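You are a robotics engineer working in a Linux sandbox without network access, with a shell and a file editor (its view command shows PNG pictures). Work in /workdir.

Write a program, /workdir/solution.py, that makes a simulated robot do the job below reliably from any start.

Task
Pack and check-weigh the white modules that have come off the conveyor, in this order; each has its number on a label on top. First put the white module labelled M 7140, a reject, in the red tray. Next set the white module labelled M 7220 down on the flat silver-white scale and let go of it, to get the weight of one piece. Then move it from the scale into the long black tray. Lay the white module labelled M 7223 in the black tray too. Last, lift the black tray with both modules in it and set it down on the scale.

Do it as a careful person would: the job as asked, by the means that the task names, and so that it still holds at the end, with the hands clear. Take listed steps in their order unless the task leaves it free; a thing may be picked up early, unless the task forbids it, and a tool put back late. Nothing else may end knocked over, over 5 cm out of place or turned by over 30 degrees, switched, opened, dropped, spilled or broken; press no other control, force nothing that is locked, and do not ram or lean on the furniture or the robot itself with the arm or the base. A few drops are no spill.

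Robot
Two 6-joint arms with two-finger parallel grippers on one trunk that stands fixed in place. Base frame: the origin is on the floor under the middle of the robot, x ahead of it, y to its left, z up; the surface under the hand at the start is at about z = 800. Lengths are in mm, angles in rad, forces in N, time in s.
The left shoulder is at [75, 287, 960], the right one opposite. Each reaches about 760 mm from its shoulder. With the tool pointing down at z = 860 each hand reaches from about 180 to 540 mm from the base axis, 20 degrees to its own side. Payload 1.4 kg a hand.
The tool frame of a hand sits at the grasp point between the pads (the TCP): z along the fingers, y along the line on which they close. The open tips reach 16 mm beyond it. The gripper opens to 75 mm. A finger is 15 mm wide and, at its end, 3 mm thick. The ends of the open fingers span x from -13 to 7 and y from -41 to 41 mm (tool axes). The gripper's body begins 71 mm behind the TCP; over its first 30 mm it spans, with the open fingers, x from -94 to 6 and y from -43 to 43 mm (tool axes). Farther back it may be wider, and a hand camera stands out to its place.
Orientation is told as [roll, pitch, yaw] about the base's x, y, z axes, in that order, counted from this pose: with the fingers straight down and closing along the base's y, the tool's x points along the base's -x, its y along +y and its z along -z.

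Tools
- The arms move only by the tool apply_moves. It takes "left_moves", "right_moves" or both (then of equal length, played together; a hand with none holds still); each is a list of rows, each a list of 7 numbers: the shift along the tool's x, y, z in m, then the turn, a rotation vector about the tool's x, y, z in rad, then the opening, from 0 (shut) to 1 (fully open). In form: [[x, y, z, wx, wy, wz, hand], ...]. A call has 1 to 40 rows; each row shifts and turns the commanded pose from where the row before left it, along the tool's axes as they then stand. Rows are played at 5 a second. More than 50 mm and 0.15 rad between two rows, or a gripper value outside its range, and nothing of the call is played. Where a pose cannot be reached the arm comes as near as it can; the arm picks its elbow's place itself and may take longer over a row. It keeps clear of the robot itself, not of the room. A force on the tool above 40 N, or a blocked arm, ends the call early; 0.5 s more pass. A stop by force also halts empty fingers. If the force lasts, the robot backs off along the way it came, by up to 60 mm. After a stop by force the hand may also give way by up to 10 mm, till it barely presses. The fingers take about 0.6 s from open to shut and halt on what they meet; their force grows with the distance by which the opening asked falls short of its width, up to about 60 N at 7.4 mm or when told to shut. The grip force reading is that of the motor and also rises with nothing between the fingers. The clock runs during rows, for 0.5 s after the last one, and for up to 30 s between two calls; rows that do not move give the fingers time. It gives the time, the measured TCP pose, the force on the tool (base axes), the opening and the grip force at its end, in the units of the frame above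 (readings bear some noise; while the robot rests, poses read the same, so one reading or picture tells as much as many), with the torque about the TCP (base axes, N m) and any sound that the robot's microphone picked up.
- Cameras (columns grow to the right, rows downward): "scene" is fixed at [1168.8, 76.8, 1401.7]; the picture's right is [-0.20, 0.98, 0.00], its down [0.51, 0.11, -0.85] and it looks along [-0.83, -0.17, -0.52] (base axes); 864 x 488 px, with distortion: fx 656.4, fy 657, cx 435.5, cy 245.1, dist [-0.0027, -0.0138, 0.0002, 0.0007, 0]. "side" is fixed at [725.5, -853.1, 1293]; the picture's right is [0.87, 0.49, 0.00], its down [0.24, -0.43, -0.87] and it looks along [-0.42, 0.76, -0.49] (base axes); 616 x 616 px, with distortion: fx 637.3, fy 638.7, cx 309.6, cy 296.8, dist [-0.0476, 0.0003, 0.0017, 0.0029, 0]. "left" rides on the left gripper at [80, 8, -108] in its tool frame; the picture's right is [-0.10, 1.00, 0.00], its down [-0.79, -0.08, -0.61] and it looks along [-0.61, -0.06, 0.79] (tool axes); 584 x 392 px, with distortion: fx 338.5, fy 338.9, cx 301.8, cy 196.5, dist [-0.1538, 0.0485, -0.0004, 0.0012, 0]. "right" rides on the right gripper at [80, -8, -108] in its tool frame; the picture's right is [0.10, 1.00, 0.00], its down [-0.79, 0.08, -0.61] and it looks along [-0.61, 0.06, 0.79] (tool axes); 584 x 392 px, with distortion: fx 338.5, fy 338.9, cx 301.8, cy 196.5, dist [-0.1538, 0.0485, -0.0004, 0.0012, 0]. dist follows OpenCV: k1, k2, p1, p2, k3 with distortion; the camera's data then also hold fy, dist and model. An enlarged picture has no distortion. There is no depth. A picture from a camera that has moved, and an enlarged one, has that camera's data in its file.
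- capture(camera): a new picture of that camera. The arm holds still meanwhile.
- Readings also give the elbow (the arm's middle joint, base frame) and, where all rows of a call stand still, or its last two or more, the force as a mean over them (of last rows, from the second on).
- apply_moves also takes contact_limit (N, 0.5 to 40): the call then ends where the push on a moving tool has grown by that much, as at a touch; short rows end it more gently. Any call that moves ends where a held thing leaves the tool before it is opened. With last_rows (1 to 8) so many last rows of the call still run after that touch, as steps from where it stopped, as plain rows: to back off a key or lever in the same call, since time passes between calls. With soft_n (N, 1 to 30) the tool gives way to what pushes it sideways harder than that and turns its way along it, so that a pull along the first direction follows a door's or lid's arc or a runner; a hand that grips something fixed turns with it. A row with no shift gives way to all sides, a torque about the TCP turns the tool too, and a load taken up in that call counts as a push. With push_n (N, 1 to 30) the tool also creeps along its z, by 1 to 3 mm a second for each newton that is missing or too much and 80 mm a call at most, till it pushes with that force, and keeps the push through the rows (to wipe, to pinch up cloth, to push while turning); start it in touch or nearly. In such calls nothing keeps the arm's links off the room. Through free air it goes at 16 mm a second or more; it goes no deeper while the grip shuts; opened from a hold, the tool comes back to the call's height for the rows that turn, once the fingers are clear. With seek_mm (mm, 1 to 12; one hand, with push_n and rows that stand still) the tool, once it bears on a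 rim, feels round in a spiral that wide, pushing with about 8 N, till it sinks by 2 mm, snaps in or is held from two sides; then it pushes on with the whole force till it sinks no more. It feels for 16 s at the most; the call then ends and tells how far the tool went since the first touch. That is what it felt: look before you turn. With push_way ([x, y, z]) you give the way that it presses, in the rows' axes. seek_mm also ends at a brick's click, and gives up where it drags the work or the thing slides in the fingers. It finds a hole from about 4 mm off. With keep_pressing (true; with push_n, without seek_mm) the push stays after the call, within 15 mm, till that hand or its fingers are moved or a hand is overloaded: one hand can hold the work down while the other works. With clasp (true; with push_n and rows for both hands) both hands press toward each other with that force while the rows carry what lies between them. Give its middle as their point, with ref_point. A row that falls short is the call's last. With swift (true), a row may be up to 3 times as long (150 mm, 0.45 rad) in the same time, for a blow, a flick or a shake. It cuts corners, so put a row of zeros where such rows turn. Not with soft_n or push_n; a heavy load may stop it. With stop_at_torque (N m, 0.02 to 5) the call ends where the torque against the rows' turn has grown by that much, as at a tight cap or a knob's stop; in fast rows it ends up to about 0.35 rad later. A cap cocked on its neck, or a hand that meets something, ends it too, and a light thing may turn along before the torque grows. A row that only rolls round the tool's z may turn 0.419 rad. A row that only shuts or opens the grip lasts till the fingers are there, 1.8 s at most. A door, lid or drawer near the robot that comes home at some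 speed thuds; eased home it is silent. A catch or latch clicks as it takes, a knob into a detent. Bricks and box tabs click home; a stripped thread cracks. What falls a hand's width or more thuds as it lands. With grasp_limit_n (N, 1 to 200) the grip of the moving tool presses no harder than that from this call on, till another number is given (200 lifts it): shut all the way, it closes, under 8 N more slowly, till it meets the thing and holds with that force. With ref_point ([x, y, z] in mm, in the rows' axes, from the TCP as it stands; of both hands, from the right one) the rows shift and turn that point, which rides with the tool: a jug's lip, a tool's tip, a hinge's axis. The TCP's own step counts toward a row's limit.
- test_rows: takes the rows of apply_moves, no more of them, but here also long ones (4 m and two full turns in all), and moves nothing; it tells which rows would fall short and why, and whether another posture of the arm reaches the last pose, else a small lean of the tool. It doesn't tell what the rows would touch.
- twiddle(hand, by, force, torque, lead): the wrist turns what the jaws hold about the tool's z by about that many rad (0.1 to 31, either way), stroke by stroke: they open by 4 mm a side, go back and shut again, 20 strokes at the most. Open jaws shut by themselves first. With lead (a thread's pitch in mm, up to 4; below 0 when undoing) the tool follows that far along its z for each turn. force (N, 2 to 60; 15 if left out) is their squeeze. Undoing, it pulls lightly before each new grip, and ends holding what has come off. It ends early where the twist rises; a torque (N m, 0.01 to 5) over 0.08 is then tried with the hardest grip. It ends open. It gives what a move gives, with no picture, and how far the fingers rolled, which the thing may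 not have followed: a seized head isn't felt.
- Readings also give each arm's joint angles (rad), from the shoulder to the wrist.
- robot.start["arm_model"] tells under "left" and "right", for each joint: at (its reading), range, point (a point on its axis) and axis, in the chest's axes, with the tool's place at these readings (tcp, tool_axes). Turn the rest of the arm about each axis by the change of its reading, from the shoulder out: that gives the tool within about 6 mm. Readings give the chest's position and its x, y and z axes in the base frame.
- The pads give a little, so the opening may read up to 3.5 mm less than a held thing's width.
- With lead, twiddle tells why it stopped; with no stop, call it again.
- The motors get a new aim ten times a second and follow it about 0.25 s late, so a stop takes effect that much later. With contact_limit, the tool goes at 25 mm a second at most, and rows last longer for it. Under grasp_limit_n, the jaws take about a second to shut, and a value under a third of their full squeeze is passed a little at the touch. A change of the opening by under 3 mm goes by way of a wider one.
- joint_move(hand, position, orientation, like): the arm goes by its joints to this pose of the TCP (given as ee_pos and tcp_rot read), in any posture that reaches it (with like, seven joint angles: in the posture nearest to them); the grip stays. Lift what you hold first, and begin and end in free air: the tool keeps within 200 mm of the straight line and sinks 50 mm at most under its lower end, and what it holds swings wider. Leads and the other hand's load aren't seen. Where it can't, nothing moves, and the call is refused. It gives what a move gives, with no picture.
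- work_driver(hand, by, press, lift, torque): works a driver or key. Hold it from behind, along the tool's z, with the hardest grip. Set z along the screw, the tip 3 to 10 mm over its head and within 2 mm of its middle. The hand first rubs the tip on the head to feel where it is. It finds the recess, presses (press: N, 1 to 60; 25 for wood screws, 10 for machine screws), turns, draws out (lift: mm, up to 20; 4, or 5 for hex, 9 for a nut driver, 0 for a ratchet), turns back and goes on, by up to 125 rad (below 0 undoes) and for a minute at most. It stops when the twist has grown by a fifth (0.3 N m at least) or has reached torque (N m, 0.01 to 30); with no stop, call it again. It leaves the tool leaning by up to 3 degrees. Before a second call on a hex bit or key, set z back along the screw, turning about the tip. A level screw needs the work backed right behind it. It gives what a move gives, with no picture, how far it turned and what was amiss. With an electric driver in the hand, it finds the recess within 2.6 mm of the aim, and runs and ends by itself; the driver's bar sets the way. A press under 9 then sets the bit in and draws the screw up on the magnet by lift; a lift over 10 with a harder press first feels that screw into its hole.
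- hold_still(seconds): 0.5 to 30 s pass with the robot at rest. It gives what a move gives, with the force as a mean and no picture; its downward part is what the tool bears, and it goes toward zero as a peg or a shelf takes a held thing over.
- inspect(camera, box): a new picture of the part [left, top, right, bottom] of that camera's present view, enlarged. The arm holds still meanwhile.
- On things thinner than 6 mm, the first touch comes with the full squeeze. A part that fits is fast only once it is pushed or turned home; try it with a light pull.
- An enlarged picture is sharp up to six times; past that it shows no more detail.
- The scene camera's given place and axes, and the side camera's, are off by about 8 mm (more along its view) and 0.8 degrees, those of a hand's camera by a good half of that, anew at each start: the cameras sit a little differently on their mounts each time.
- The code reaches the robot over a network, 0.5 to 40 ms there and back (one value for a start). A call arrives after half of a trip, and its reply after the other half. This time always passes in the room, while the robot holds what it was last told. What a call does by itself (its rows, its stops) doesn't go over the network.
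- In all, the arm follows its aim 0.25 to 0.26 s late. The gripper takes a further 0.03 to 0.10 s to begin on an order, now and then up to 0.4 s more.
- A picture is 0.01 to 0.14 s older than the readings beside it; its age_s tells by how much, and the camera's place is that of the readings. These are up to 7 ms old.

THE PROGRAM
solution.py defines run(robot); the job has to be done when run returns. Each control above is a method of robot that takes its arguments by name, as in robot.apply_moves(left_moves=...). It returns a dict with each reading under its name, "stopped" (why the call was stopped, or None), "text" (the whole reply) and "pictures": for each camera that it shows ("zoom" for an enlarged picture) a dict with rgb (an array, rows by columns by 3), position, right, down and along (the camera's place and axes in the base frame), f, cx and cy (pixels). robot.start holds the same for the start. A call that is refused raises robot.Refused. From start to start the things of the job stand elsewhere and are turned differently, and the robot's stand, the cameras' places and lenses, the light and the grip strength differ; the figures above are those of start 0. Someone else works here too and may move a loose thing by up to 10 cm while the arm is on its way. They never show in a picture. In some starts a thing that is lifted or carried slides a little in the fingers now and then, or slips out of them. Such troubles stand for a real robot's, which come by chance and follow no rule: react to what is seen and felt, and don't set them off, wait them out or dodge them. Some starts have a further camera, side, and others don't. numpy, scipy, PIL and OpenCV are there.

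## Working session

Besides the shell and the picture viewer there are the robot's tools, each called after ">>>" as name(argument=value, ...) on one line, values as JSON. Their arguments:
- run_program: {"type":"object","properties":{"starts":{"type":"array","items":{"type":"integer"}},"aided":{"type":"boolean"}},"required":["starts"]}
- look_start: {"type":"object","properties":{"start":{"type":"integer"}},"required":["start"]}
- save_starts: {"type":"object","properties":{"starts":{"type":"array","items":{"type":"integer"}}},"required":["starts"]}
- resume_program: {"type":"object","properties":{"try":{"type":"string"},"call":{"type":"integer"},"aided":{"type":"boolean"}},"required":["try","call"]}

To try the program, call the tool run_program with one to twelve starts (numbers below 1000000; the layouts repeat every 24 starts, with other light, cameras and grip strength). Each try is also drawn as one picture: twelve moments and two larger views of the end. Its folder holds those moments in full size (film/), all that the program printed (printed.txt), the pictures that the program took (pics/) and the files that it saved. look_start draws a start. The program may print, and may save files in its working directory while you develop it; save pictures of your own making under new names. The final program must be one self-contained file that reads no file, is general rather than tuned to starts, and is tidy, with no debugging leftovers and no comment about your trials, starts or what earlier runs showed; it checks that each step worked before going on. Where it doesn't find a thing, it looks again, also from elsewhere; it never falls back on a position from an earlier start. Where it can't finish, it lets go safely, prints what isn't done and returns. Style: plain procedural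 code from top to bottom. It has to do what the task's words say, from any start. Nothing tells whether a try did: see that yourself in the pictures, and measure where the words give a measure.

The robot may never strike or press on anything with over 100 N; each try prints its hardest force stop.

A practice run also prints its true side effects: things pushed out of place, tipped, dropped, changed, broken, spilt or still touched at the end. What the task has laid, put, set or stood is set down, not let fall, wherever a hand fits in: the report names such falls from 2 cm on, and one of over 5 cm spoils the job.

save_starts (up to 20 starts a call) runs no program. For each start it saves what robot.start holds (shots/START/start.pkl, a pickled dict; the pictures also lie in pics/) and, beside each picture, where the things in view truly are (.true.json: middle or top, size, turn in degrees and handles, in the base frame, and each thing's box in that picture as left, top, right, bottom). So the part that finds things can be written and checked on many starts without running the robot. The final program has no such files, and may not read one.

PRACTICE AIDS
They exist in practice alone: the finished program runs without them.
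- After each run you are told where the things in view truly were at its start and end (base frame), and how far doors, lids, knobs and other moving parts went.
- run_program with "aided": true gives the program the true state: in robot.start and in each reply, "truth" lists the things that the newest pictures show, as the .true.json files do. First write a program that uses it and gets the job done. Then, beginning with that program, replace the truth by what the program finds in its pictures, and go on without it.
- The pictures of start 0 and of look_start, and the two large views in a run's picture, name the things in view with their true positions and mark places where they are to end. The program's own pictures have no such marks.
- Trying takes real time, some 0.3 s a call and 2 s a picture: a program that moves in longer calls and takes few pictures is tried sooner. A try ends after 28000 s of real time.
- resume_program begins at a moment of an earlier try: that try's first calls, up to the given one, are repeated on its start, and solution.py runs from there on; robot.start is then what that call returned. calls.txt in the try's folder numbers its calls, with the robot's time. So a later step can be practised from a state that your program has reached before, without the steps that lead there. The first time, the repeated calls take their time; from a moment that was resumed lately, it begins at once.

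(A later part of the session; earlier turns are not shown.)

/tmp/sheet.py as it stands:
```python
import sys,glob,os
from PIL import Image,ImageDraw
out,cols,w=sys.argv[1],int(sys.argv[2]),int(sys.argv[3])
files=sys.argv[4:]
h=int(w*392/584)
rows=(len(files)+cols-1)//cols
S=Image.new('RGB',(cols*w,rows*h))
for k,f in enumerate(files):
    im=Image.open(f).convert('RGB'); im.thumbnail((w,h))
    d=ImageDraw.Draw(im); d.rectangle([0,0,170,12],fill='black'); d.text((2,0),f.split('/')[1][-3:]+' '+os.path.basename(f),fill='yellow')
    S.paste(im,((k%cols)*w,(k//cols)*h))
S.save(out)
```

View /workdir/pics/s123.png

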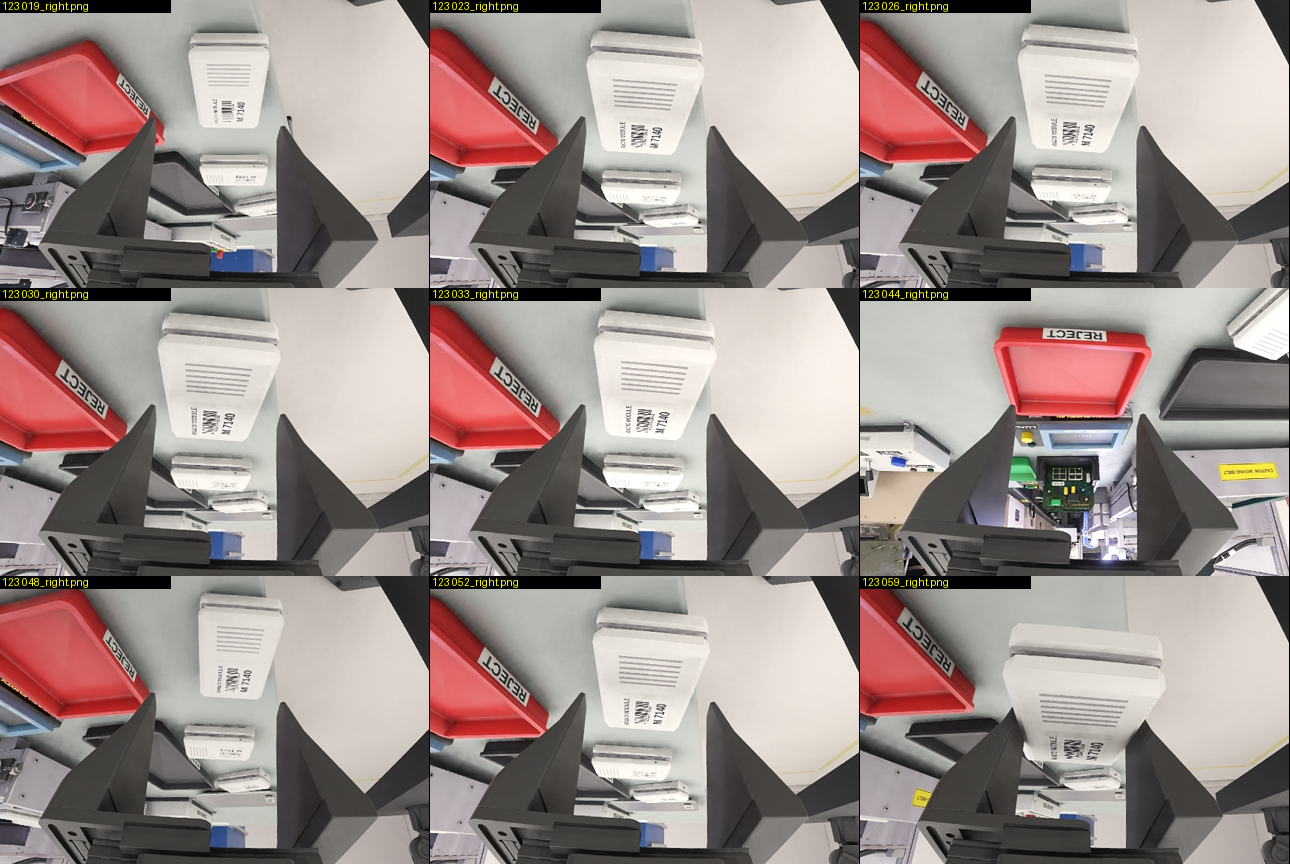

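```bash
cd /workdir && A=runs/021_start120/pics; B=runs/021_start141/pics
python3 /tmp/sheet.py pics/s2.png 4 330 $A/004_scene.png $A/020_right.png $A/024_right.png $A/027_scene.png $A/035_right.png $A/039_right.png $A/046_right.png $A/055_right.png $B/004_scene.png $B/154_left.png $B/157_left.png $B/160_left.png $B/163_scene.png $B/169_left.png $B/173_left.png $B/186_left.png
python3 /tmp/sheet.py pics/ends.png 4 400 $(for s in 120 122 123 125 127 129 131 133 135 137 141 142; do ls runs/021_start$s/film/11_*.png; done)
```

```text
(no output)
```

View /workdir/pics/s2.png

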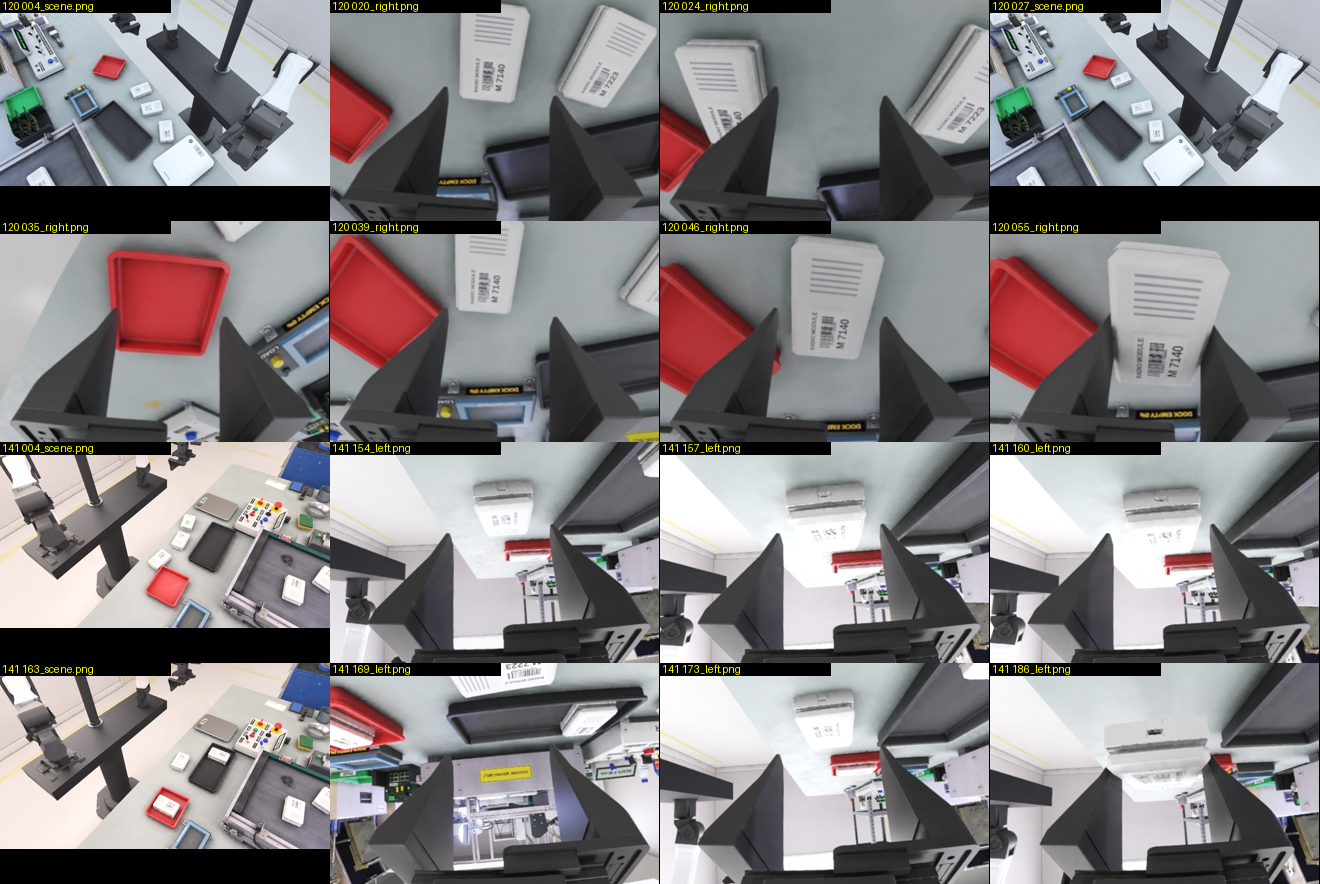

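View /workdir/pics/ends.png

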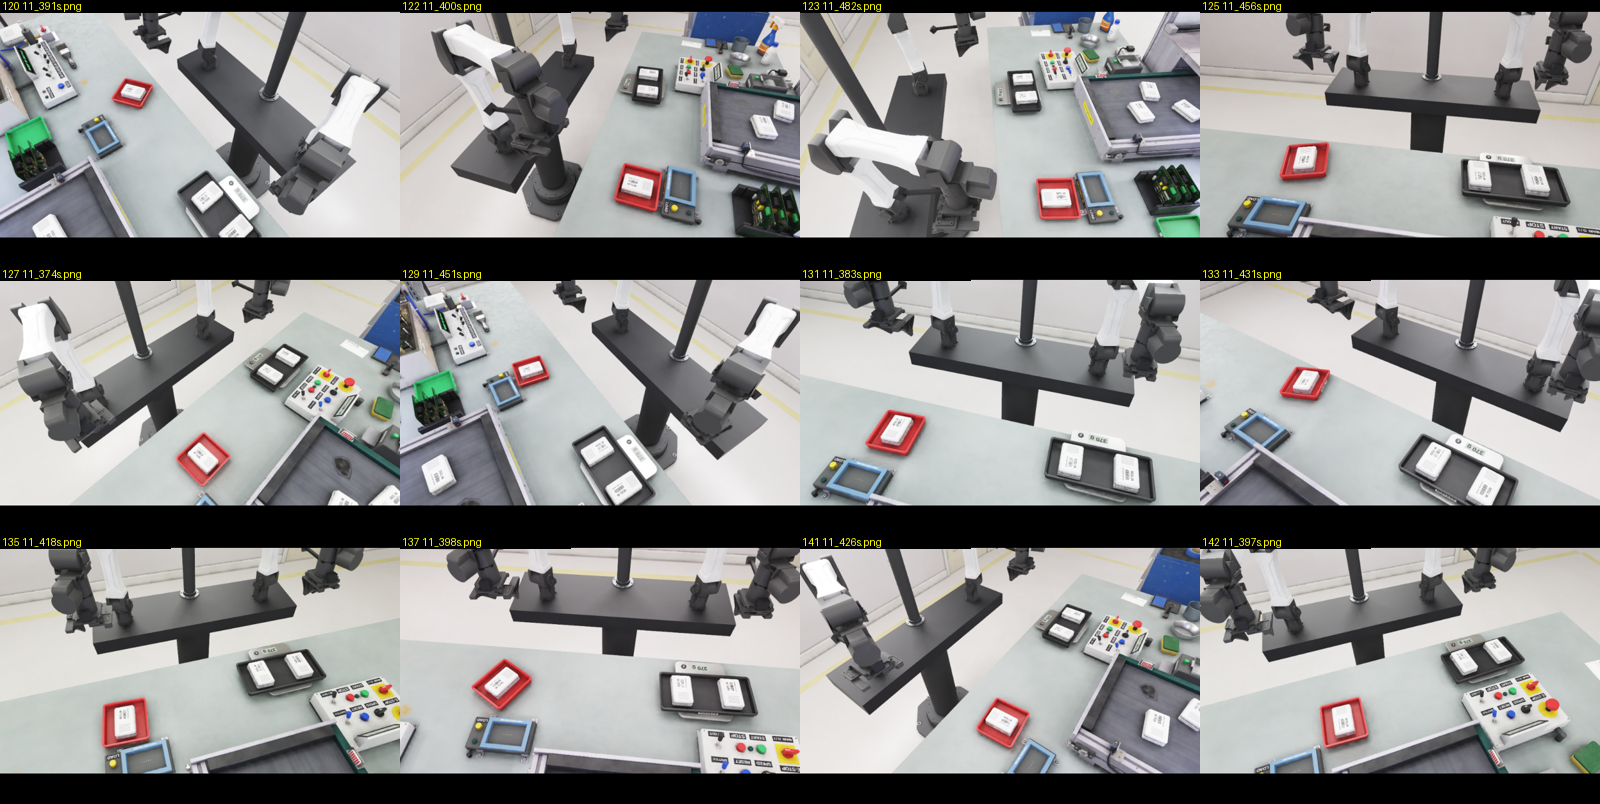

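>>> run_program(starts=[121,124,126,128,130,132,134,136,138,139,140,143], aided=false)

```text
start 121: the program ran to its end; ended at 418 s after 231 calls; force stops 0; side effects: none; picture: runs/022_start121/film.png
truly, at the start (base frame, mm): radio module middle [405.0, -381.0, 815.0], turned -69.0 degrees; red reject tray top [552.0, -359.0, 804.0], turned 104.0 degrees; radio module middle [431.0, 47.0, 815.0], turned -107.0 degrees; kitchen scale pan top [498.0, 218.0, 818.0], turned -90.0 degrees; black parts tray top [586.0, -67.0, 804.0], turned 91.0 degrees; radio module middle [438.0, -98.0, 815.0], turned 144.0 degrees; parts tray middle [586.0, -67.0, 811.0], turned 91.0 degrees; kitchen scale tare button middle [394.0, 163.0, 819.0], slid to -0.0 (shut 0.0, open 2.0); kitchen scale middle [480.0, 218.0, 809.0], turned -90.0 degrees; reject tray middle [552.0, -359.0, 812.0], turned 104.0 degrees
truly, at the end (base frame, mm): radio module middle [547.0, -358.0, 819.0], turned 15.0 degrees; red reject tray top [552.0, -359.0, 804.0], turned 104.0 degrees; radio module middle [507.0, 286.0, 837.0], turned 0.0 degrees; kitchen scale pan top [498.0, 218.0, 818.0], turned -90.0 degrees; black parts tray top [509.0, 211.0, 822.0], turned 90.0 degrees; radio module middle [504.0, 133.0, 837.0], turned 180.0 degrees; parts tray middle [509.0, 211.0, 829.0], turned 90.0 degrees; kitchen scale tare button middle [394.0, 163.0, 819.0], slid to -0.0 (shut 0.0, open 2.0); kitchen scale middle [480.0, 218.0, 809.0], turned -90.0 degrees; reject tray middle [552.0, -359.0, 812.0], turned 104.0 degrees; belt direction switch middle [678.0, 300.0, 886.0], turned to -25.0 degrees (shut -25.0, open 25.0)
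truly, parts that move: kitchen scale tare button slides from 0 (shut) to 2 (open) mm: -0 at the start, -0 to -0 on the way, -0 at the end; belt direction switch turns from -25 (shut) to 25 (open) degrees: -25 at the start, -25 to -25 on the way, -25 at the end; firmware button slides from 0 (shut) to 4 (open) mm: -0 at the start, -0 to -0 on the way, -0 at the end; test button slides from 0 (shut) to 4 (open) mm: -0 at the start, -0 to -0 on the way, -0 at the end; belt stop button slides from 0 (shut) to 4 (open) mm: -0 at the start, -0 to -0 on the way, -0 at the end; belt start button slides from 0 (shut) to 4 (open) mm: -0 at the start, -0 to -0 on the way, -0 at the end; shuttle switch turns from -25 (shut) to 25 (open) degrees: -25 at the start, -25 to -25 on the way, -25 at the end; reset button slides from 0 (shut) to 4 (open) mm: -0 at the start, -0 to -0 on the way, -0 at the end
done: find the modules, the trays and the scale
done: put M 7140 in the red tray
done: weigh M 7220
done: lay M 7220 in the black tray
done: lay M 7223 in the black tray
done: set the black tray on the scale

start 124: the program ran to its end; ended at 488 s after 284 calls; force stops 0; side effects: none; picture: runs/022_start124/film.png
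truly, at the start (base frame, mm): radio module middle [436.0, -144.0, 815.0], turned -114.0 degrees; red reject tray top [632.0, -96.0, 804.0], turned -91.0 degrees; radio module middle [463.0, 213.0, 815.0], turned -104.0 degrees; kitchen scale pan top [548.0, 443.0, 818.0], turned -90.0 degrees; black parts tray top [630.0, 143.0, 804.0], turned -90.0 degrees; radio module middle [480.0, 93.0, 815.0], turned 0.0 degrees; parts tray middle [630.0, 143.0, 811.0], turned -90.0 degrees; kitchen scale tare button middle [444.0, 388.0, 819.0], slid to -0.0 (shut 0.0, open 2.0); kitchen scale middle [530.0, 443.0, 809.0], turned -90.0 degrees; belt direction switch middle [728.0, 350.0, 886.0], turned to -25.0 degrees (shut -25.0, open 25.0)
truly, at the end (base frame, mm): radio module middle [638.0, -93.0, 819.0], turned 178.0 degrees; red reject tray top [632.0, -96.0, 804.0], turned -91.0 degrees; radio module middle [558.0, 526.0, 837.0], turned 179.0 degrees; kitchen scale pan top [548.0, 443.0, 818.0], turned -90.0 degrees; black parts tray top [558.0, 450.0, 822.0], turned -90.0 degrees; radio module middle [557.0, 367.0, 837.0], turned 0.0 degrees; parts tray middle [558.0, 450.0, 829.0], turned -90.0 degrees; kitchen scale tare button middle [444.0, 388.0, 819.0], slid to -0.0 (shut 0.0, open 2.0); kitchen scale middle [530.0, 443.0, 809.0], turned -90.0 degrees
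truly, parts that move: kitchen scale tare button slides from 0 (shut) to 2 (open) mm: -0 at the start, -0 to -0 on the way, -0 at the end; belt direction switch turns from -25 (shut) to 25 (open) degrees: -25 at the start, -25 to -25 on the way, -25 at the end; firmware button slides from 0 (shut) to 4 (open) mm: -0 at the start, -0 to -0 on the way, -0 at the end; belt start button slides from 0 (shut) to 4 (open) mm: -0 at the start, -0 to -0 on the way, -0 at the end; belt stop button slides from 0 (shut) to 4 (open) mm: -0 at the start, -0 to -0 on the way, -0 at the end; main switch turns from 0 (shut) to 90 (open) degrees: 90 at the start, 90 to 90 on the way, 90 at the end; belt speed dial turns from 0 (shut) to 180 (open) degrees: 90 at the start, 90 to 90 on the way, 90 at the end; shuttle switch turns from -25 (shut) to 25 (open) degrees: -25 at the start, -25 to -25 on the way, -25 at the end
done: find the modules, the trays and the scale
done: put M 7140 in the red tray
done: weigh M 7220
done: lay M 7220 in the black tray
setback: stopped in row 1 (left hand): the held thing left the tool; the commanded pose is now the measured one
done: lay M 7223 in the black tray
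setback: stopped in row 9 (left hand): the held thing left the tool; the commanded pose is now the measured one
done: set the black tray on the scale

start 126: the program ran to its end; ended at 554 s after 310 calls; force stops 0; side effects: none; picture: runs/022_start126/film.png
truly, at the start (base frame, mm): radio module middle [440.0, -246.0, 815.0], turned 89.0 degrees; red reject tray top [501.0, -398.0, 804.0], turned -1.0 degrees; radio module middle [422.0, 23.0, 815.0], turned 12.0 degrees; kitchen scale pan top [498.0, 215.0, 818.0], turned -90.0 degrees; black parts tray top [580.0, -85.0, 804.0], turned -90.0 degrees; radio module middle [435.0, -92.0, 815.0], turned -105.0 degrees; parts tray middle [580.0, -85.0, 811.0], turned -90.0 degrees; kitchen scale tare button middle [394.0, 160.0, 819.0], slid to -0.0 (shut 0.0, open 2.0); kitchen scale middle [480.0, 215.0, 809.0], turned -90.0 degrees; reject tray middle [501.0, -398.0, 812.0], turned -1.0 degrees; firmware button middle [685.0, -395.0, 833.0], slid to -0.0 (shut 0.0, open 4.0)
truly, at the end (base frame, mm): radio module middle [496.0, -400.0, 819.0], turned -1.0 degrees; red reject tray top [501.0, -398.0, 804.0], turned -1.0 degrees; radio module middle [515.0, 284.0, 837.0], turned 0.0 degrees; kitchen scale pan top [498.0, 215.0, 818.0], turned -90.0 degrees; black parts tray top [512.0, 214.0, 822.0], turned -89.0 degrees; radio module middle [517.0, 131.0, 837.0], turned 179.0 degrees; parts tray middle [512.0, 214.0, 829.0], turned -89.0 degrees; kitchen scale tare button middle [394.0, 160.0, 819.0], slid to -0.0 (shut 0.0, open 2.0); reject tray middle [501.0, -398.0, 812.0], turned -1.0 degrees; kitchen scale middle [480.0, 215.0, 809.0], turned -90.0 degrees; belt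 direction switch middle [678.0, 300.0, 886.0], turned to -25.0 degrees (shut -25.0, open 25.0)
truly, parts that move: kitchen scale tare button slides from 0 (shut) to 2 (open) mm: -0 at the start, -0 to -0 on the way, -0 at the end; firmware button slides from 0 (shut) to 4 (open) mm: -0 at the start, -0 to -0 on the way, -0 at the end; belt direction switch turns from -25 (shut) to 25 (open) degrees: -25 at the start, -25 to -25 on the way, -25 at the end; test button slides from 0 (shut) to 4 (open) mm: -0 at the start, -0 to -0 on the way, -0 at the end; lid a lever turns from -25 (shut) to 25 (open) degrees: 25 at the start, 25 to 25 on the way, 25 at the end; lid b lever turns from -25 (shut) to 25 (open) degrees: 25 at the start, 25 to 25 on the way, 25 at the end; belt stop button slides from 0 (shut) to 4 (open) mm: -0 at the start, -0 to -0 on the way, -0 at the end; belt start button slides from 0 (shut) to 4 (open) mm: -0 at the start, -0 to -0 on the way, -0 at the end
done: find the modules, the trays and the scale
done: put M 7140 in the red tray
setback: stopped in row 10 (left hand): the held thing left the tool; the commanded pose is now the measured one
done: weigh M 7220
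done: lay M 7220 in the black tray
done: lay M 7223 in the black tray
setback: stopped in row 4 (left hand): the held thing left the tool; the commanded pose is now the measured one
done: set the black tray on the scale

start 128: the program ran to its end; ended at 375 s after 227 calls; force stops 0; side effects: none; picture: runs/022_start128/film.png
truly, at the start (base frame, mm): radio module middle [426.0, -179.0, 815.0], turned -29.0 degrees; red reject tray top [538.0, -378.0, 804.0], turned 125.0 degrees; radio module middle [399.0, 118.0, 815.0], turned 177.0 degrees; kitchen scale pan top [498.0, 281.0, 818.0], turned -90.0 degrees; black parts tray top [619.0, 22.0, 804.0], turned -113.0 degrees; radio module middle [413.0, -50.0, 815.0], turned -40.0 degrees; parts tray middle [619.0, 22.0, 811.0], turned -113.0 degrees; kitchen scale tare button middle [394.0, 226.0, 819.0], slid to -0.0 (shut 0.0, open 2.0); kitchen scale middle [480.0, 281.0, 809.0], turned -90.0 degrees; reject tray middle [538.0, -378.0, 812.0], turned 125.0 degrees; belt direction switch middle [678.0, 300.0, 886.0], turned to -25.0 degrees (shut -25.0, open 25.0)
truly, at the end (base frame, mm): radio module middle [535.0, -378.0, 819.0], turned 35.0 degrees; red reject tray top [538.0, -378.0, 804.0], turned 125.0 degrees; radio module middle [506.0, 348.0, 837.0], turned -179.0 degrees; kitchen scale pan top [498.0, 281.0, 818.0], turned -90.0 degrees; black parts tray top [509.0, 272.0, 822.0], turned -89.0 degrees; radio module middle [512.0, 196.0, 837.0], turned 1.0 degrees; parts tray middle [509.0, 272.0, 829.0], turned -89.0 degrees; kitchen scale tare button middle [394.0, 226.0, 819.0], slid to -0.0 (shut 0.0, open 2.0); kitchen scale middle [480.0, 281.0, 809.0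], turned -90.0 degrees; reject tray middle [538.0, -378.0, 812.0], turned 125.0 degrees; belt direction switch middle [678.0, 300.0, 886.0], turned to -25.0 degrees (shut -25.0, open 25.0)
truly, parts that move: kitchen scale tare button slides from 0 (shut) to 2 (open) mm: -0 at the start, -0 to -0 on the way, -0 at the end; belt direction switch turns from -25 (shut) to 25 (open) degrees: -25 at the start, -25 to -25 on the way, -25 at the end; firmware button slides from 0 (shut) to 4 (open) mm: -0 at the start, -0 to -0 on the way, -0 at the end; test button slides from 0 (shut) to 4 (open) mm: -0 at the start, -0 to -0 on the way, -0 at the end; lid a lever turns from -25 (shut) to 25 (open) degrees: 25 at the start, 25 to 25 on the way, 25 at the end; belt stop button slides from 0 (shut) to 4 (open) mm: -0 at the start, -0 to -0 on the way, -0 at the end; belt start button slides from 0 (shut) to 4 (open) mm: -0 at the start, -0 to -0 on the way, -0 at the end; main switch turns from 0 (shut) to 90 (open) degrees: 90 at the start, 90 to 90 on the way, 90 at the end
done: find the modules, the trays and the scale
done: put M 7140 in the red tray
done: weigh M 7220
done: lay M 7220 in the black tray
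done: lay M 7223 in the black tray
done: set the black tray on the scale

start 130: the program ran to its end; ended at 373 s after 222 calls; force stops 0; side effects: none; picture: runs/022_start130/film.png
truly, at the start (base frame, mm): radio module middle [399.0, -170.0, 815.0], turned 0.0 degrees; red reject tray top [462.0, -314.0, 804.0], turned -112.0 degrees; radio module middle [383.0, 150.0, 815.0], turned 107.0 degrees; kitchen scale pan top [467.0, 330.0, 818.0], turned -90.0 degrees; black parts tray top [616.0, 31.0, 804.0], turned 40.0 degrees; radio module middle [414.0, 5.0, 815.0], turned 92.0 degrees; parts tray middle [616.0, 31.0, 811.0], turned 40.0 degrees; kitchen scale tare button middle [363.0, 275.0, 819.0], slid to -0.0 (shut 0.0, open 2.0); kitchen scale middle [449.0, 330.0, 809.0], turned -90.0 degrees; reject tray middle [462.0, -314.0, 812.0], turned -112.0 degrees; belt direction switch middle [678.0, 300.0, 886.0], turned to -25.0 degrees (shut -25.0, open 25.0)
truly, at the end (base frame, mm): radio module middle [460.0, -314.0, 819.0], turned -22.0 degrees; red reject tray top [462.0, -314.0, 804.0], turned -112.0 degrees; radio module middle [475.0, 263.0, 837.0], turned 180.0 degrees; kitchen scale pan top [467.0, 330.0, 818.0], turned -90.0 degrees; black parts tray top [480.0, 338.0, 822.0], turned 90.0 degrees; radio module middle [477.0, 398.0, 837.0], turned -180.0 degrees; parts tray middle [480.0, 338.0, 829.0], turned 90.0 degrees; kitchen scale tare button middle [363.0, 275.0, 819.0], slid to -0.0 (shut 0.0, open 2.0); kitchen scale middle [449.0, 330.0, 809.0], turned -90.0 degrees; reject tray middle [462.0, -314.0, 812.0], turned -112.0 degrees; belt direction switch middle [678.0, 300.0, 886.0], turned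 to -25.0 degrees (shut -25.0, open 25.0)
truly, parts that move: kitchen scale tare button slides from 0 (shut) to 2 (open) mm: -0 at the start, -0 to -0 on the way, -0 at the end; belt direction switch turns from -25 (shut) to 25 (open) degrees: -25 at the start, -25 to -25 on the way, -25 at the end; firmware button slides from 0 (shut) to 4 (open) mm: -0 at the start, -0 to -0 on the way, -0 at the end; belt stop button slides from 0 (shut) to 4 (open) mm: -0 at the start, -0 to -0 on the way, -0 at the end; belt start button slides from 0 (shut) to 4 (open) mm: -0 at the start, -0 to -0 on the way, -0 at the end; main switch turns from 0 (shut) to 90 (open) degrees: 90 at the start, 90 to 90 on the way, 90 at the end; shuttle switch turns from -25 (shut) to 25 (open) degrees: -25 at the start, -25 to -25 on the way, -25 at the end; reset button slides from 0 (shut) to 4 (open) mm: -0 at the start, -0 to -0 on the way, -0 at the end
done: find the modules, the trays and the scale
done: put M 7140 in the red tray
done: weigh M 7220
done: lay M 7220 in the black tray
done: lay M 7223 in the black tray
done: set the black tray on the scale

start 132: the program ran to its end; ended at 384 s after 228 calls; force stops 0; side effects: none; picture: runs/022_start132/film.png
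truly, at the start (base frame, mm): radio module middle [404.0, -252.0, 815.0], turned 160.0 degrees; red reject tray top [559.0, -187.0, 804.0], turned 94.0 degrees; radio module middle [401.0, 115.0, 815.0], turned 146.0 degrees; kitchen scale pan top [498.0, 362.0, 818.0], turned -90.0 degrees; black parts tray top [580.0, 62.0, 804.0], turned -90.0 degrees; radio module middle [430.0, 12.0, 815.0], turned 0.0 degrees; parts tray middle [580.0, 62.0, 811.0], turned -90.0 degrees; kitchen scale tare button middle [394.0, 307.0, 819.0], slid to -0.0 (shut 0.0, open 2.0); reject tray middle [559.0, -187.0, 812.0], turned 94.0 degrees; kitchen scale middle [480.0, 362.0, 809.0], turned -90.0 degrees
truly, at the end (base frame, mm): radio module middle [555.0, -188.0, 819.0], turned -177.0 degrees; red reject tray top [559.0, -187.0, 804.0], turned 94.0 degrees; radio module middle [501.0, 439.0, 837.0], turned -180.0 degrees; kitchen scale pan top [498.0, 362.0, 818.0], turned -90.0 degrees; black parts tray top [510.0, 365.0, 822.0], turned -90.0 degrees; radio module middle [502.0, 280.0, 837.0], turned 2.0 degrees; parts tray middle [510.0, 365.0, 829.0], turned -90.0 degrees; kitchen scale tare button middle [394.0, 307.0, 819.0], slid to -0.0 (shut 0.0, open 2.0); kitchen scale middle [480.0, 362.0, 809.0], turned -90.0 degrees; reject tray middle [559.0, -187.0, 812.0], turned 94.0 degrees; belt direction switch middle [678.0, 300.0, 886.0], turned to -25.0 degrees (shut -25.0, open 25.0)
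truly, parts that move: kitchen scale tare button slides from 0 (shut) to 2 (open) mm: -0 at the start, -0 to -0 on the way, -0 at the end; belt direction switch turns from -25 (shut) to 25 (open) degrees: -25 at the start, -25 to -25 on the way, -25 at the end; firmware button slides from 0 (shut) to 4 (open) mm: -0 at the start, -0 to -0 on the way, -0 at the end; belt stop button slides from 0 (shut) to 4 (open) mm: -0 at the start, -0 to -0 on the way, -0 at the end; belt start button slides from 0 (shut) to 4 (open) mm: -0 at the start, -0 to -0 on the way, -0 at the end; main switch turns from 0 (shut) to 90 (open) degrees: 90 at the start, 90 to 90 on the way, 90 at the end; shuttle switch turns from -25 (shut) to 25 (open) degrees: -25 at the start, -25 to -25 on the way, -25 at the end; reset button slides from 0 (shut) to 4 (open) mm: -0 at the start, -0 to -0 on the way, -0 at the end
done: find the modules, the trays and the scale
done: put M 7140 in the red tray
done: weigh M 7220
done: lay M 7220 in the black tray
done: lay M 7223 in the black tray
done: set the black tray on the scale

start 134: the program ran to its end; ended at 468 s after 267 calls; force stops 0; side effects: none; picture: runs/022_start134/film.png
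truly, at the start (base frame, mm): radio module middle [476.0, -76.0, 815.0], turned -75.0 degrees; red reject tray top [524.0, -294.0, 804.0], turned -128.0 degrees; radio module middle [505.0, 209.0, 815.0], turned 95.0 degrees; kitchen scale pan top [548.0, 379.0, 818.0], turned -90.0 degrees; black parts tray top [630.0, 79.0, 804.0], turned -90.0 degrees; radio module middle [483.0, 63.0, 815.0], turned -121.0 degrees; parts tray middle [630.0, 79.0, 811.0], turned -90.0 degrees; kitchen scale tare button middle [444.0, 324.0, 819.0], slid to -0.0 (shut 0.0, open 2.0); reject tray middle [524.0, -294.0, 812.0], turned -128.0 degrees; kitchen scale middle [530.0, 379.0, 809.0], turned -90.0 degrees
truly, at the end (base frame, mm): radio module middle [522.0, -295.0, 819.0], turned 142.0 degrees; red reject tray top [524.0, -294.0, 804.0], turned -128.0 degrees; radio module middle [548.0, 449.0, 837.0], turned -179.0 degrees; kitchen scale pan top [548.0, 379.0, 818.0], turned -90.0 degrees; black parts tray top [554.0, 373.0, 822.0], turned -89.0 degrees; radio module middle [552.0, 296.0, 837.0], turned -180.0 degrees; parts tray middle [554.0, 373.0, 829.0], turned -89.0 degrees; kitchen scale tare button middle [444.0, 324.0, 819.0], slid to -0.0 (shut 0.0, open 2.0); kitchen scale middle [530.0, 379.0, 809.0], turned -90.0 degrees; reject tray middle [524.0, -294.0, 812.0], turned -128.0 degrees
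truly, parts that move: kitchen scale tare button slides from 0 (shut) to 2 (open) mm: -0 at the start, -0 to -0 on the way, -0 at the end; firmware button slides from 0 (shut) to 4 (open) mm: -0 at the start, -0 to -0 on the way, -0 at the end; belt direction switch turns from -25 (shut) to 25 (open) degrees: -25 at the start, -25 to -25 on the way, -25 at the end; belt start button slides from 0 (shut) to 4 (open) mm: -0 at the start, -0 to -0 on the way, -0 at the end; belt stop button slides from 0 (shut) to 4 (open) mm: -0 at the start, -0 to -0 on the way, -0 at the end; main switch turns from 0 (shut) to 90 (open) degrees: 90 at the start, 90 to 90 on the way, 90 at the end; belt speed dial turns from 0 (shut) to 180 (open) degrees: 90 at the start, 90 to 90 on the way, 90 at the end; shuttle switch turns from -25 (shut) to 25 (open) degrees: -25 at the start, -25 to -25 on the way, -25 at the end
done: find the modules, the trays and the scale
done: put M 7140 in the red tray
setback: the fingers did not get round module M 7220
done: weigh M 7220
done: lay M 7220 in the black tray
done: lay M 7223 in the black tray
done: set the black tray on the scale

start 136: the program ran to its end; ended at 490 s after 275 calls; force stops 0; side effects: none; picture: runs/022_start136/film.png
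truly, at the start (base frame, mm): radio module middle [411.0, -259.0, 815.0], turned 164.0 degrees; red reject tray top [557.0, -402.0, 804.0], turned 11.0 degrees; radio module middle [425.0, 29.0, 815.0], turned -77.0 degrees; kitchen scale pan top [498.0, 265.0, 818.0], turned -90.0 degrees; black parts tray top [596.0, -73.0, 804.0], turned -105.0 degrees; radio module middle [425.0, -101.0, 815.0], turned -85.0 degrees; parts tray middle [596.0, -73.0, 811.0], turned -105.0 degrees; kitchen scale tare button middle [394.0, 210.0, 819.0], slid to -0.0 (shut 0.0, open 2.0); reject tray middle [557.0, -402.0, 812.0], turned 11.0 degrees; kitchen scale middle [480.0, 265.0, 809.0], turned -90.0 degrees; firmware button middle [685.0, -395.0, 833.0], slid to -0.0 (shut 0.0, open 4.0)
truly, at the end (base frame, mm): radio module middle [552.0, -402.0, 819.0], turned -169.0 degrees; red reject tray top [557.0, -398.0, 804.0], turned 11.0 degrees; radio module middle [508.0, 352.0, 837.0], turned -1.0 degrees; kitchen scale pan top [498.0, 265.0, 818.0], turned -90.0 degrees; black parts tray top [513.0, 282.0, 822.0], turned -90.0 degrees; radio module middle [505.0, 194.0, 837.0], turned 179.0 degrees; parts tray middle [513.0, 282.0, 829.0], turned -90.0 degrees; kitchen scale tare button middle [394.0, 210.0, 819.0], slid to -0.0 (shut 0.0, open 2.0); kitchen scale middle [480.0, 265.0, 809.0], turned -90.0 degrees; reject tray middle [557.0, -398.0, 812.0], turned 11.0 degrees; belt direction switch middle [678.0, 300.0, 886.0], turned to -25.0 degrees (shut -25.0, open 25.0)
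truly, parts that move: kitchen scale tare button slides from 0 (shut) to 2 (open) mm: -0 at the start, -0 to -0 on the way, -0 at the end; firmware button slides from 0 (shut) to 4 (open) mm: -0 at the start, -0 to -0 on the way, -0 at the end; test button slides from 0 (shut) to 4 (open) mm: -0 at the start, -0 to -0 on the way, -0 at the end; lid a lever turns from -25 (shut) to 25 (open) degrees: 25 at the start, 25 to 25 on the way, 25 at the end; lid b lever turns from -25 (shut) to 25 (open) degrees: 25 at the start, 25 to 25 on the way, 25 at the end; belt start button slides from 0 (shut) to 4 (open) mm: -0 at the start, -0 to -0 on the way, -0 at the end; belt speed dial turns from 0 (shut) to 180 (open) degrees: 90 at the start, 90 to 90 on the way, 90 at the end; belt direction switch turns from -25 (shut) to 25 (open) degrees: -25 at the start, -25 to -25 on the way, -25 at the end
done: find the modules, the trays and the scale
done: put M 7140 in the red tray
setback: module M 7220 needs another grasp
done: weigh M 7220
done: lay M 7220 in the black tray
done: lay M 7223 in the black tray
done: set the black tray on the scale

start 138: the program ran to its end; ended at 378 s after 231 calls; force stops 0; side effects: none; picture: runs/022_start138/film.png
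truly, at the start (base frame, mm): radio module middle [427.0, -131.0, 815.0], turned -2.0 degrees; red reject tray top [560.0, -155.0, 804.0], turned -90.0 degrees; radio module middle [419.0, 208.0, 815.0], turned -139.0 degrees; kitchen scale pan top [498.0, 405.0, 818.0], turned -90.0 degrees; black parts tray top [580.0, 105.0, 804.0], turned -90.0 degrees; radio module middle [444.0, 51.0, 815.0], turned -65.0 degrees; parts tray middle [580.0, 105.0, 811.0], turned -90.0 degrees; kitchen scale tare button middle [394.0, 350.0, 819.0], slid to -0.0 (shut 0.0, open 2.0); kitchen scale middle [480.0, 405.0, 809.0], turned -90.0 degrees; reject tray middle [560.0, -155.0, 812.0], turned -90.0 degrees; firmware button middle [685.0, -395.0, 833.0], slid to -0.0 (shut 0.0, open 4.0)
truly, at the end (base frame, mm): radio module middle [557.0, -157.0, 819.0], turned 0.0 degrees; red reject tray top [560.0, -155.0, 804.0], turned -90.0 degrees; radio module middle [496.0, 474.0, 837.0], turned 180.0 degrees; kitchen scale pan top [498.0, 405.0, 818.0], turned -90.0 degrees; black parts tray top [502.0, 400.0, 822.0], turned -91.0 degrees; radio module middle [496.0, 319.0, 837.0], turned -1.0 degrees; parts tray middle [502.0, 400.0, 829.0], turned -91.0 degrees; kitchen scale tare button middle [394.0, 350.0, 819.0], slid to -0.0 (shut 0.0, open 2.0); kitchen scale middle [480.0, 405.0, 809.0], turned -90.0 degrees; reject tray middle [560.0, -155.0, 812.0], turned -90.0 degrees; belt direction switch middle [678.0, 300.0, 886.0], turned to -25.0 degrees (shut -25.0, open 25.0)
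truly, parts that move: kitchen scale tare button slides from 0 (shut) to 2 (open) mm: -0 at the start, -0 to -0 on the way, -0 at the end; firmware button slides from 0 (shut) to 4 (open) mm: -0 at the start, -0 to -0 on the way, -0 at the end; belt start button slides from 0 (shut) to 4 (open) mm: -0 at the start, -0 to -0 on the way, -0 at the end; belt direction switch turns from -25 (shut) to 25 (open) degrees: -25 at the start, -25 to -25 on the way, -25 at the end; belt stop button slides from 0 (shut) to 4 (open) mm: -0 at the start, -0 to -0 on the way, -0 at the end; main switch turns from 0 (shut) to 90 (open) degrees: 90 at the start, 90 to 90 on the way, 90 at the end; shuttle switch turns from -25 (shut) to 25 (open) degrees: -25 at the start, -25 to -25 on the way, -25 at the end; reset button slides from 0 (shut) to 4 (open) mm: -0 at the start, -0 to -0 on the way, -0 at the end
done: find the modules, the trays and the scale
setback: module M 7140 needs another grasp
done: put M 7140 in the red tray
done: weigh M 7220
done: lay M 7220 in the black tray
done: lay M 7223 in the black tray
done: set the black tray on the scale

start 139: the program ran to its end; ended at 428 s after 243 calls; force stops 0; side effects: none; picture: runs/022_start139/film.png
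truly, at the start (base frame, mm): radio module middle [406.0, -417.0, 815.0], turned -66.0 degrees; red reject tray top [556.0, -413.0, 804.0], turned -8.0 degrees; radio module middle [432.0, -20.0, 815.0], turned -157.0 degrees; kitchen scale pan top [498.0, 157.0, 818.0], turned -90.0 degrees; black parts tray top [577.0, -133.0, 804.0], turned -90.0 degrees; radio module middle [432.0, -144.0, 815.0], turned -20.0 degrees; parts tray middle [577.0, -133.0, 811.0], turned -90.0 degrees; kitchen scale tare button middle [394.0, 102.0, 819.0], slid to -0.0 (shut 0.0, open 2.0); kitchen scale middle [480.0, 157.0, 809.0], turned -90.0 degrees; reject tray middle [556.0, -413.0, 812.0], turned -8.0 degrees
truly, at the end (base frame, mm): radio module middle [552.0, -413.0, 819.0], turned -8.0 degrees; red reject tray top [556.0, -413.0, 804.0], turned -8.0 degrees; radio module middle [502.0, 217.0, 837.0], turned 178.0 degrees; kitchen scale pan top [498.0, 157.0, 818.0], turned -90.0 degrees; black parts tray top [513.0, 147.0, 822.0], turned -91.0 degrees; radio module middle [511.0, 70.0, 837.0], turned -2.0 degrees; parts tray middle [513.0, 147.0, 829.0], turned -91.0 degrees; reject tray middle [556.0, -413.0, 812.0], turned -8.0 degrees; kitchen scale tare button middle [394.0, 102.0, 819.0], slid to -0.0 (shut 0.0, open 2.0); kitchen scale middle [480.0, 157.0, 809.0], turned -90.0 degrees
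truly, parts that move: kitchen scale tare button slides from 0 (shut) to 2 (open) mm: -0 at the start, -0 to -0 on the way, -0 at the end; firmware button slides from 0 (shut) to 4 (open) mm: -0 at the start, -0 to -0 on the way, -0 at the end; test button slides from 0 (shut) to 4 (open) mm: -0 at the start, -0 to -0 on the way, -0 at the end; lid a lever turns from -25 (shut) to 25 (open) degrees: 25 at the start, 25 to 25 on the way, 25 at the end; belt direction switch turns from -25 (shut) to 25 (open) degrees: -25 at the start, -25 to -25 on the way, -25 at the end; belt stop button slides from 0 (shut) to 4 (open) mm: -0 at the start, -0 to -0 on the way, -0 at the end; belt start button slides from 0 (shut) to 4 (open) mm: -0 at the start, -0 to -0 on the way, -0 at the end; shuttle switch turns from -25 (shut) to 25 (open) degrees: -25 at the start, -25 to -25 on the way, -25 at the end
done: find the modules, the trays and the scale
done: put M 7140 in the red tray
done: weigh M 7220
done: lay M 7220 in the black tray
done: lay M 7223 in the black tray
done: set the black tray on the scale

start 140: the program ran to its end; ended at 434 s after 255 calls; force stops 0; side effects: none; picture: runs/022_start140/film.png
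truly, at the start (base frame, mm): radio module middle [408.0, -325.0, 815.0], turned 17.0 degrees; red reject tray top [560.0, -324.0, 804.0], turned -90.0 degrees; radio module middle [387.0, 44.0, 815.0], turned -86.0 degrees; kitchen scale pan top [498.0, 236.0, 818.0], turned -90.0 degrees; black parts tray top [580.0, -64.0, 804.0], turned -90.0 degrees; radio module middle [444.0, -82.0, 815.0], turned 56.0 degrees; parts tray middle [580.0, -64.0, 811.0], turned -90.0 degrees; kitchen scale tare button middle [394.0, 181.0, 819.0], slid to -0.0 (shut 0.0, open 2.0); reject tray middle [560.0, -324.0, 812.0], turned -90.0 degrees; kitchen scale middle [480.0, 236.0, 809.0], turned -90.0 degrees; firmware button middle [685.0, -395.0, 833.0], slid to -0.0 (shut 0.0, open 4.0)
truly, at the end (base frame, mm): radio module middle [553.0, -325.0, 819.0], turned 0.0 degrees; red reject tray top [560.0, -324.0, 804.0], turned -90.0 degrees; radio module middle [518.0, 305.0, 837.0], turned -1.0 degrees; kitchen scale pan top [498.0, 236.0, 818.0], turned -90.0 degrees; black parts tray top [508.0, 228.0, 822.0], turned -90.0 degrees; radio module middle [505.0, 148.0, 837.0], turned 0.0 degrees; parts tray middle [508.0, 228.0, 829.0], turned -90.0 degrees; kitchen scale tare button middle [394.0, 181.0, 819.0], slid to -0.0 (shut 0.0, open 2.0); kitchen scale middle [480.0, 236.0, 809.0], turned -90.0 degrees; reject tray middle [560.0, -324.0, 812.0], turned -90.0 degrees; belt direction switch middle [678.0, 300.0, 886.0], turned to -25.0 degrees (shut -25.0, open 25.0)
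truly, parts that move: kitchen scale tare button slides from 0 (shut) to 2 (open) mm: -0 at the start, -0 to -0 on the way, -0 at the end; firmware button slides from 0 (shut) to 4 (open) mm: -0 at the start, -0 to -0 on the way, -0 at the end; belt direction switch turns from -25 (shut) to 25 (open) degrees: -25 at the start, -25 to -25 on the way, -25 at the end; test button slides from 0 (shut) to 4 (open) mm: -0 at the start, -0 to -0 on the way, -0 at the end; belt stop button slides from 0 (shut) to 4 (open) mm: -0 at the start, -0 to -0 on the way, -0 at the end; belt start button slides from 0 (shut) to 4 (open) mm: -0 at the start, -0 to -0 on the way, -0 at the end; shuttle switch turns from -25 (shut) to 25 (open) degrees: -25 at the start, -25 to -25 on the way, -25 at the end; main switch turns from 0 (shut) to 90 (open) degrees: 90 at the start, 90 to 90 on the way, 90 at the end
done: find the modules, the trays and the scale
done: put M 7140 in the red tray
done: weigh M 7220
done: lay M 7220 in the black tray
done: lay M 7223 in the black tray
done: set the black tray on the scale

start 143: the program ran to its end; ended at 450 s after 260 calls; force stops 0; side effects: none; picture: runs/022_start143/film.png
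truly, at the start (base frame, mm): radio module middle [411.0, -343.0, 815.0], turned -164.0 degrees; red reject tray top [560.0, -305.0, 804.0], turned -90.0 degrees; radio module middle [430.0, 76.0, 815.0], turned -113.0 degrees; kitchen scale pan top [498.0, 255.0, 818.0], turned -90.0 degrees; black parts tray top [589.0, -60.0, 804.0], turned -102.0 degrees; radio module middle [407.0, -70.0, 815.0], turned 135.0 degrees; parts tray middle [589.0, -60.0, 811.0], turned -102.0 degrees; kitchen scale tare button middle [394.0, 200.0, 819.0], slid to -0.0 (shut 0.0, open 2.0); reject tray middle [560.0, -305.0, 812.0], turned -90.0 degrees; kitchen scale middle [480.0, 255.0, 809.0], turned -90.0 degrees; firmware button middle [685.0, -345.0, 833.0], slid to -0.0 (shut 0.0, open 4.0)
truly, at the end (base frame, mm): radio module middle [555.0, -305.0, 819.0], turned -180.0 degrees; red reject tray top [560.0, -305.0, 804.0], turned -90.0 degrees; radio module middle [506.0, 326.0, 837.0], turned 1.0 degrees; kitchen scale pan top [498.0, 255.0, 818.0], turned -90.0 degrees; black parts tray top [507.0, 251.0, 822.0], turned -89.0 degrees; radio module middle [507.0, 181.0, 837.0], turned -179.0 degrees; parts tray middle [507.0, 251.0, 829.0], turned -89.0 degrees; kitchen scale tare button middle [394.0, 200.0, 819.0], slid to -0.0 (shut 0.0, open 2.0); kitchen scale middle [480.0, 255.0, 809.0], turned -90.0 degrees; reject tray middle [560.0, -305.0, 812.0], turned -90.0 degrees; belt direction switch middle [678.0, 350.0, 886.0], turned to -25.0 degrees (shut -25.0, open 25.0)
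truly, parts that move: kitchen scale tare button slides from 0 (shut) to 2 (open) mm: -0 at the start, -0 to -0 on the way, -0 at the end; firmware button slides from 0 (shut) to 4 (open) mm: -0 at the start, -0 to -0 on the way, -0 at the end; test button slides from 0 (shut) to 4 (open) mm: -0 at the start, -0 to -0 on the way, -0 at the end; belt direction switch turns from -25 (shut) to 25 (open) degrees: -25 at the start, -25 to -25 on the way, -25 at the end; belt start button slides from 0 (shut) to 4 (open) mm: -0 at the start, -0 to -0 on the way, -0 at the end; main switch turns from 0 (shut) to 90 (open) degrees: 90 at the start, 90 to 90 on the way, 90 at the end; belt speed dial turns from 0 (shut) to 180 (open) degrees: 90 at the start, 90 to 90 on the way, 90 at the end; emergency stop button slides from 0 (shut) to 8 (open) mm: 0 at the start, 0 to 0 on the way, 0 at the end
done: find the modules, the trays and the scale
done: put M 7140 in the red tray
done: weigh M 7220
done: lay M 7220 in the black tray
done: lay M 7223 in the black tray
done: set the black tray on the scale
```

```bash
cd /workdir && cmp solution.py final_021.py && cmp solution.py runs/022_start124/solution.py && echo same
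for s in 124 126; do echo == $s; ls runs/022_start$s/pics | grep png | sed 's/.png//' | tr '\n' ' '; echo; ls runs/022_start$s/film | tr '\n' ' '; echo; grep -v -E "^[0-9]+ [0-9.]+ s [a-z_]+$" runs/022_start$s/calls.txt | cut -c1-220; done
```

```text
same
== 124
000_left 000_right 000_scene 000_side 003_scene 004_zoom 005_zoom 006_zoom 007_zoom 008_zoom 009_zoom 014_right 018_right 022_right 029_right 034_right 038_right 041_right 068_right 073_left 077_left 080_left 088_left 096_left 100_left 114_left 119_left 124_left 127_left 130_left 137_left 142_left 145_left 156_left 160_left 164_left 168_left 171_left 177_left 186_left 190_left 193_left 200_left 204_left 207_left 217_left 220_left 224_left 227_left 231_left 235_left 249_left 258_left 261_left 264_left 268_left 271_left 275_left 280_left 294_left 299_left 313_left 316_left 319_left 322_left 
00_0s.png 01_29s.png 02_59s.png 03_75s.png 04_107s.png 05_138s.png 06_174s.png 07_221s.png 08_276s.png 09_331s.png 10_412s.png 11_488s.png 
== 126
000_left 000_right 000_scene 000_side 004_scene 005_zoom 006_zoom 007_zoom 008_zoom 009_zoom 010_zoom 015_right 019_right 023_right 026_right 033_right 040_right 045_right 062_right 067_left 071_left 075_left 082_left 091_left 095_left 099_left 102_left 105_left 112_left 117_left 122_left 134_left 139_left 143_left 146_left 149_left 156_left 161_left 165_left 186_left 191_right 196_right 199_right 202_right 209_right 215_right 218_right 232_right 237_left 240_left 245_right 261_right 267_left 270_left 288_left 292_left 296_right 299_right 305_left 308_left 323_left 327_left 344_left 347_left 351_left 354_left 
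00_0s.png 01_19s.png 02_58s.png 03_79s.png 04_106s.png 05_137s.png 06_182s.png 07_227s.png 08_281s.png 09_348s.png 10_462s.png 11_554s.png 
```

```bash
cd /workdir && A=runs/022_start124/pics; B=runs/022_start126/pics
python3 /tmp/sheet.py pics/s124.png 5 320 $(for n in 171 177 186 190 193 200 204 207 217 220 231 235 249 258 261 264 268 271 275 280 294 299 313 319 322; do ls $A/${n}_*.png; done)
python3 /tmp/sheet.py pics/s126.png 5 320 $(for n in 075 082 091 095 099 105 112 117 122 134 139 267 270 288 292 296 299 305 308 323 327 344 347 351 354; do ls $B/${n}_*.png; done)
```

```text
(no output)
```

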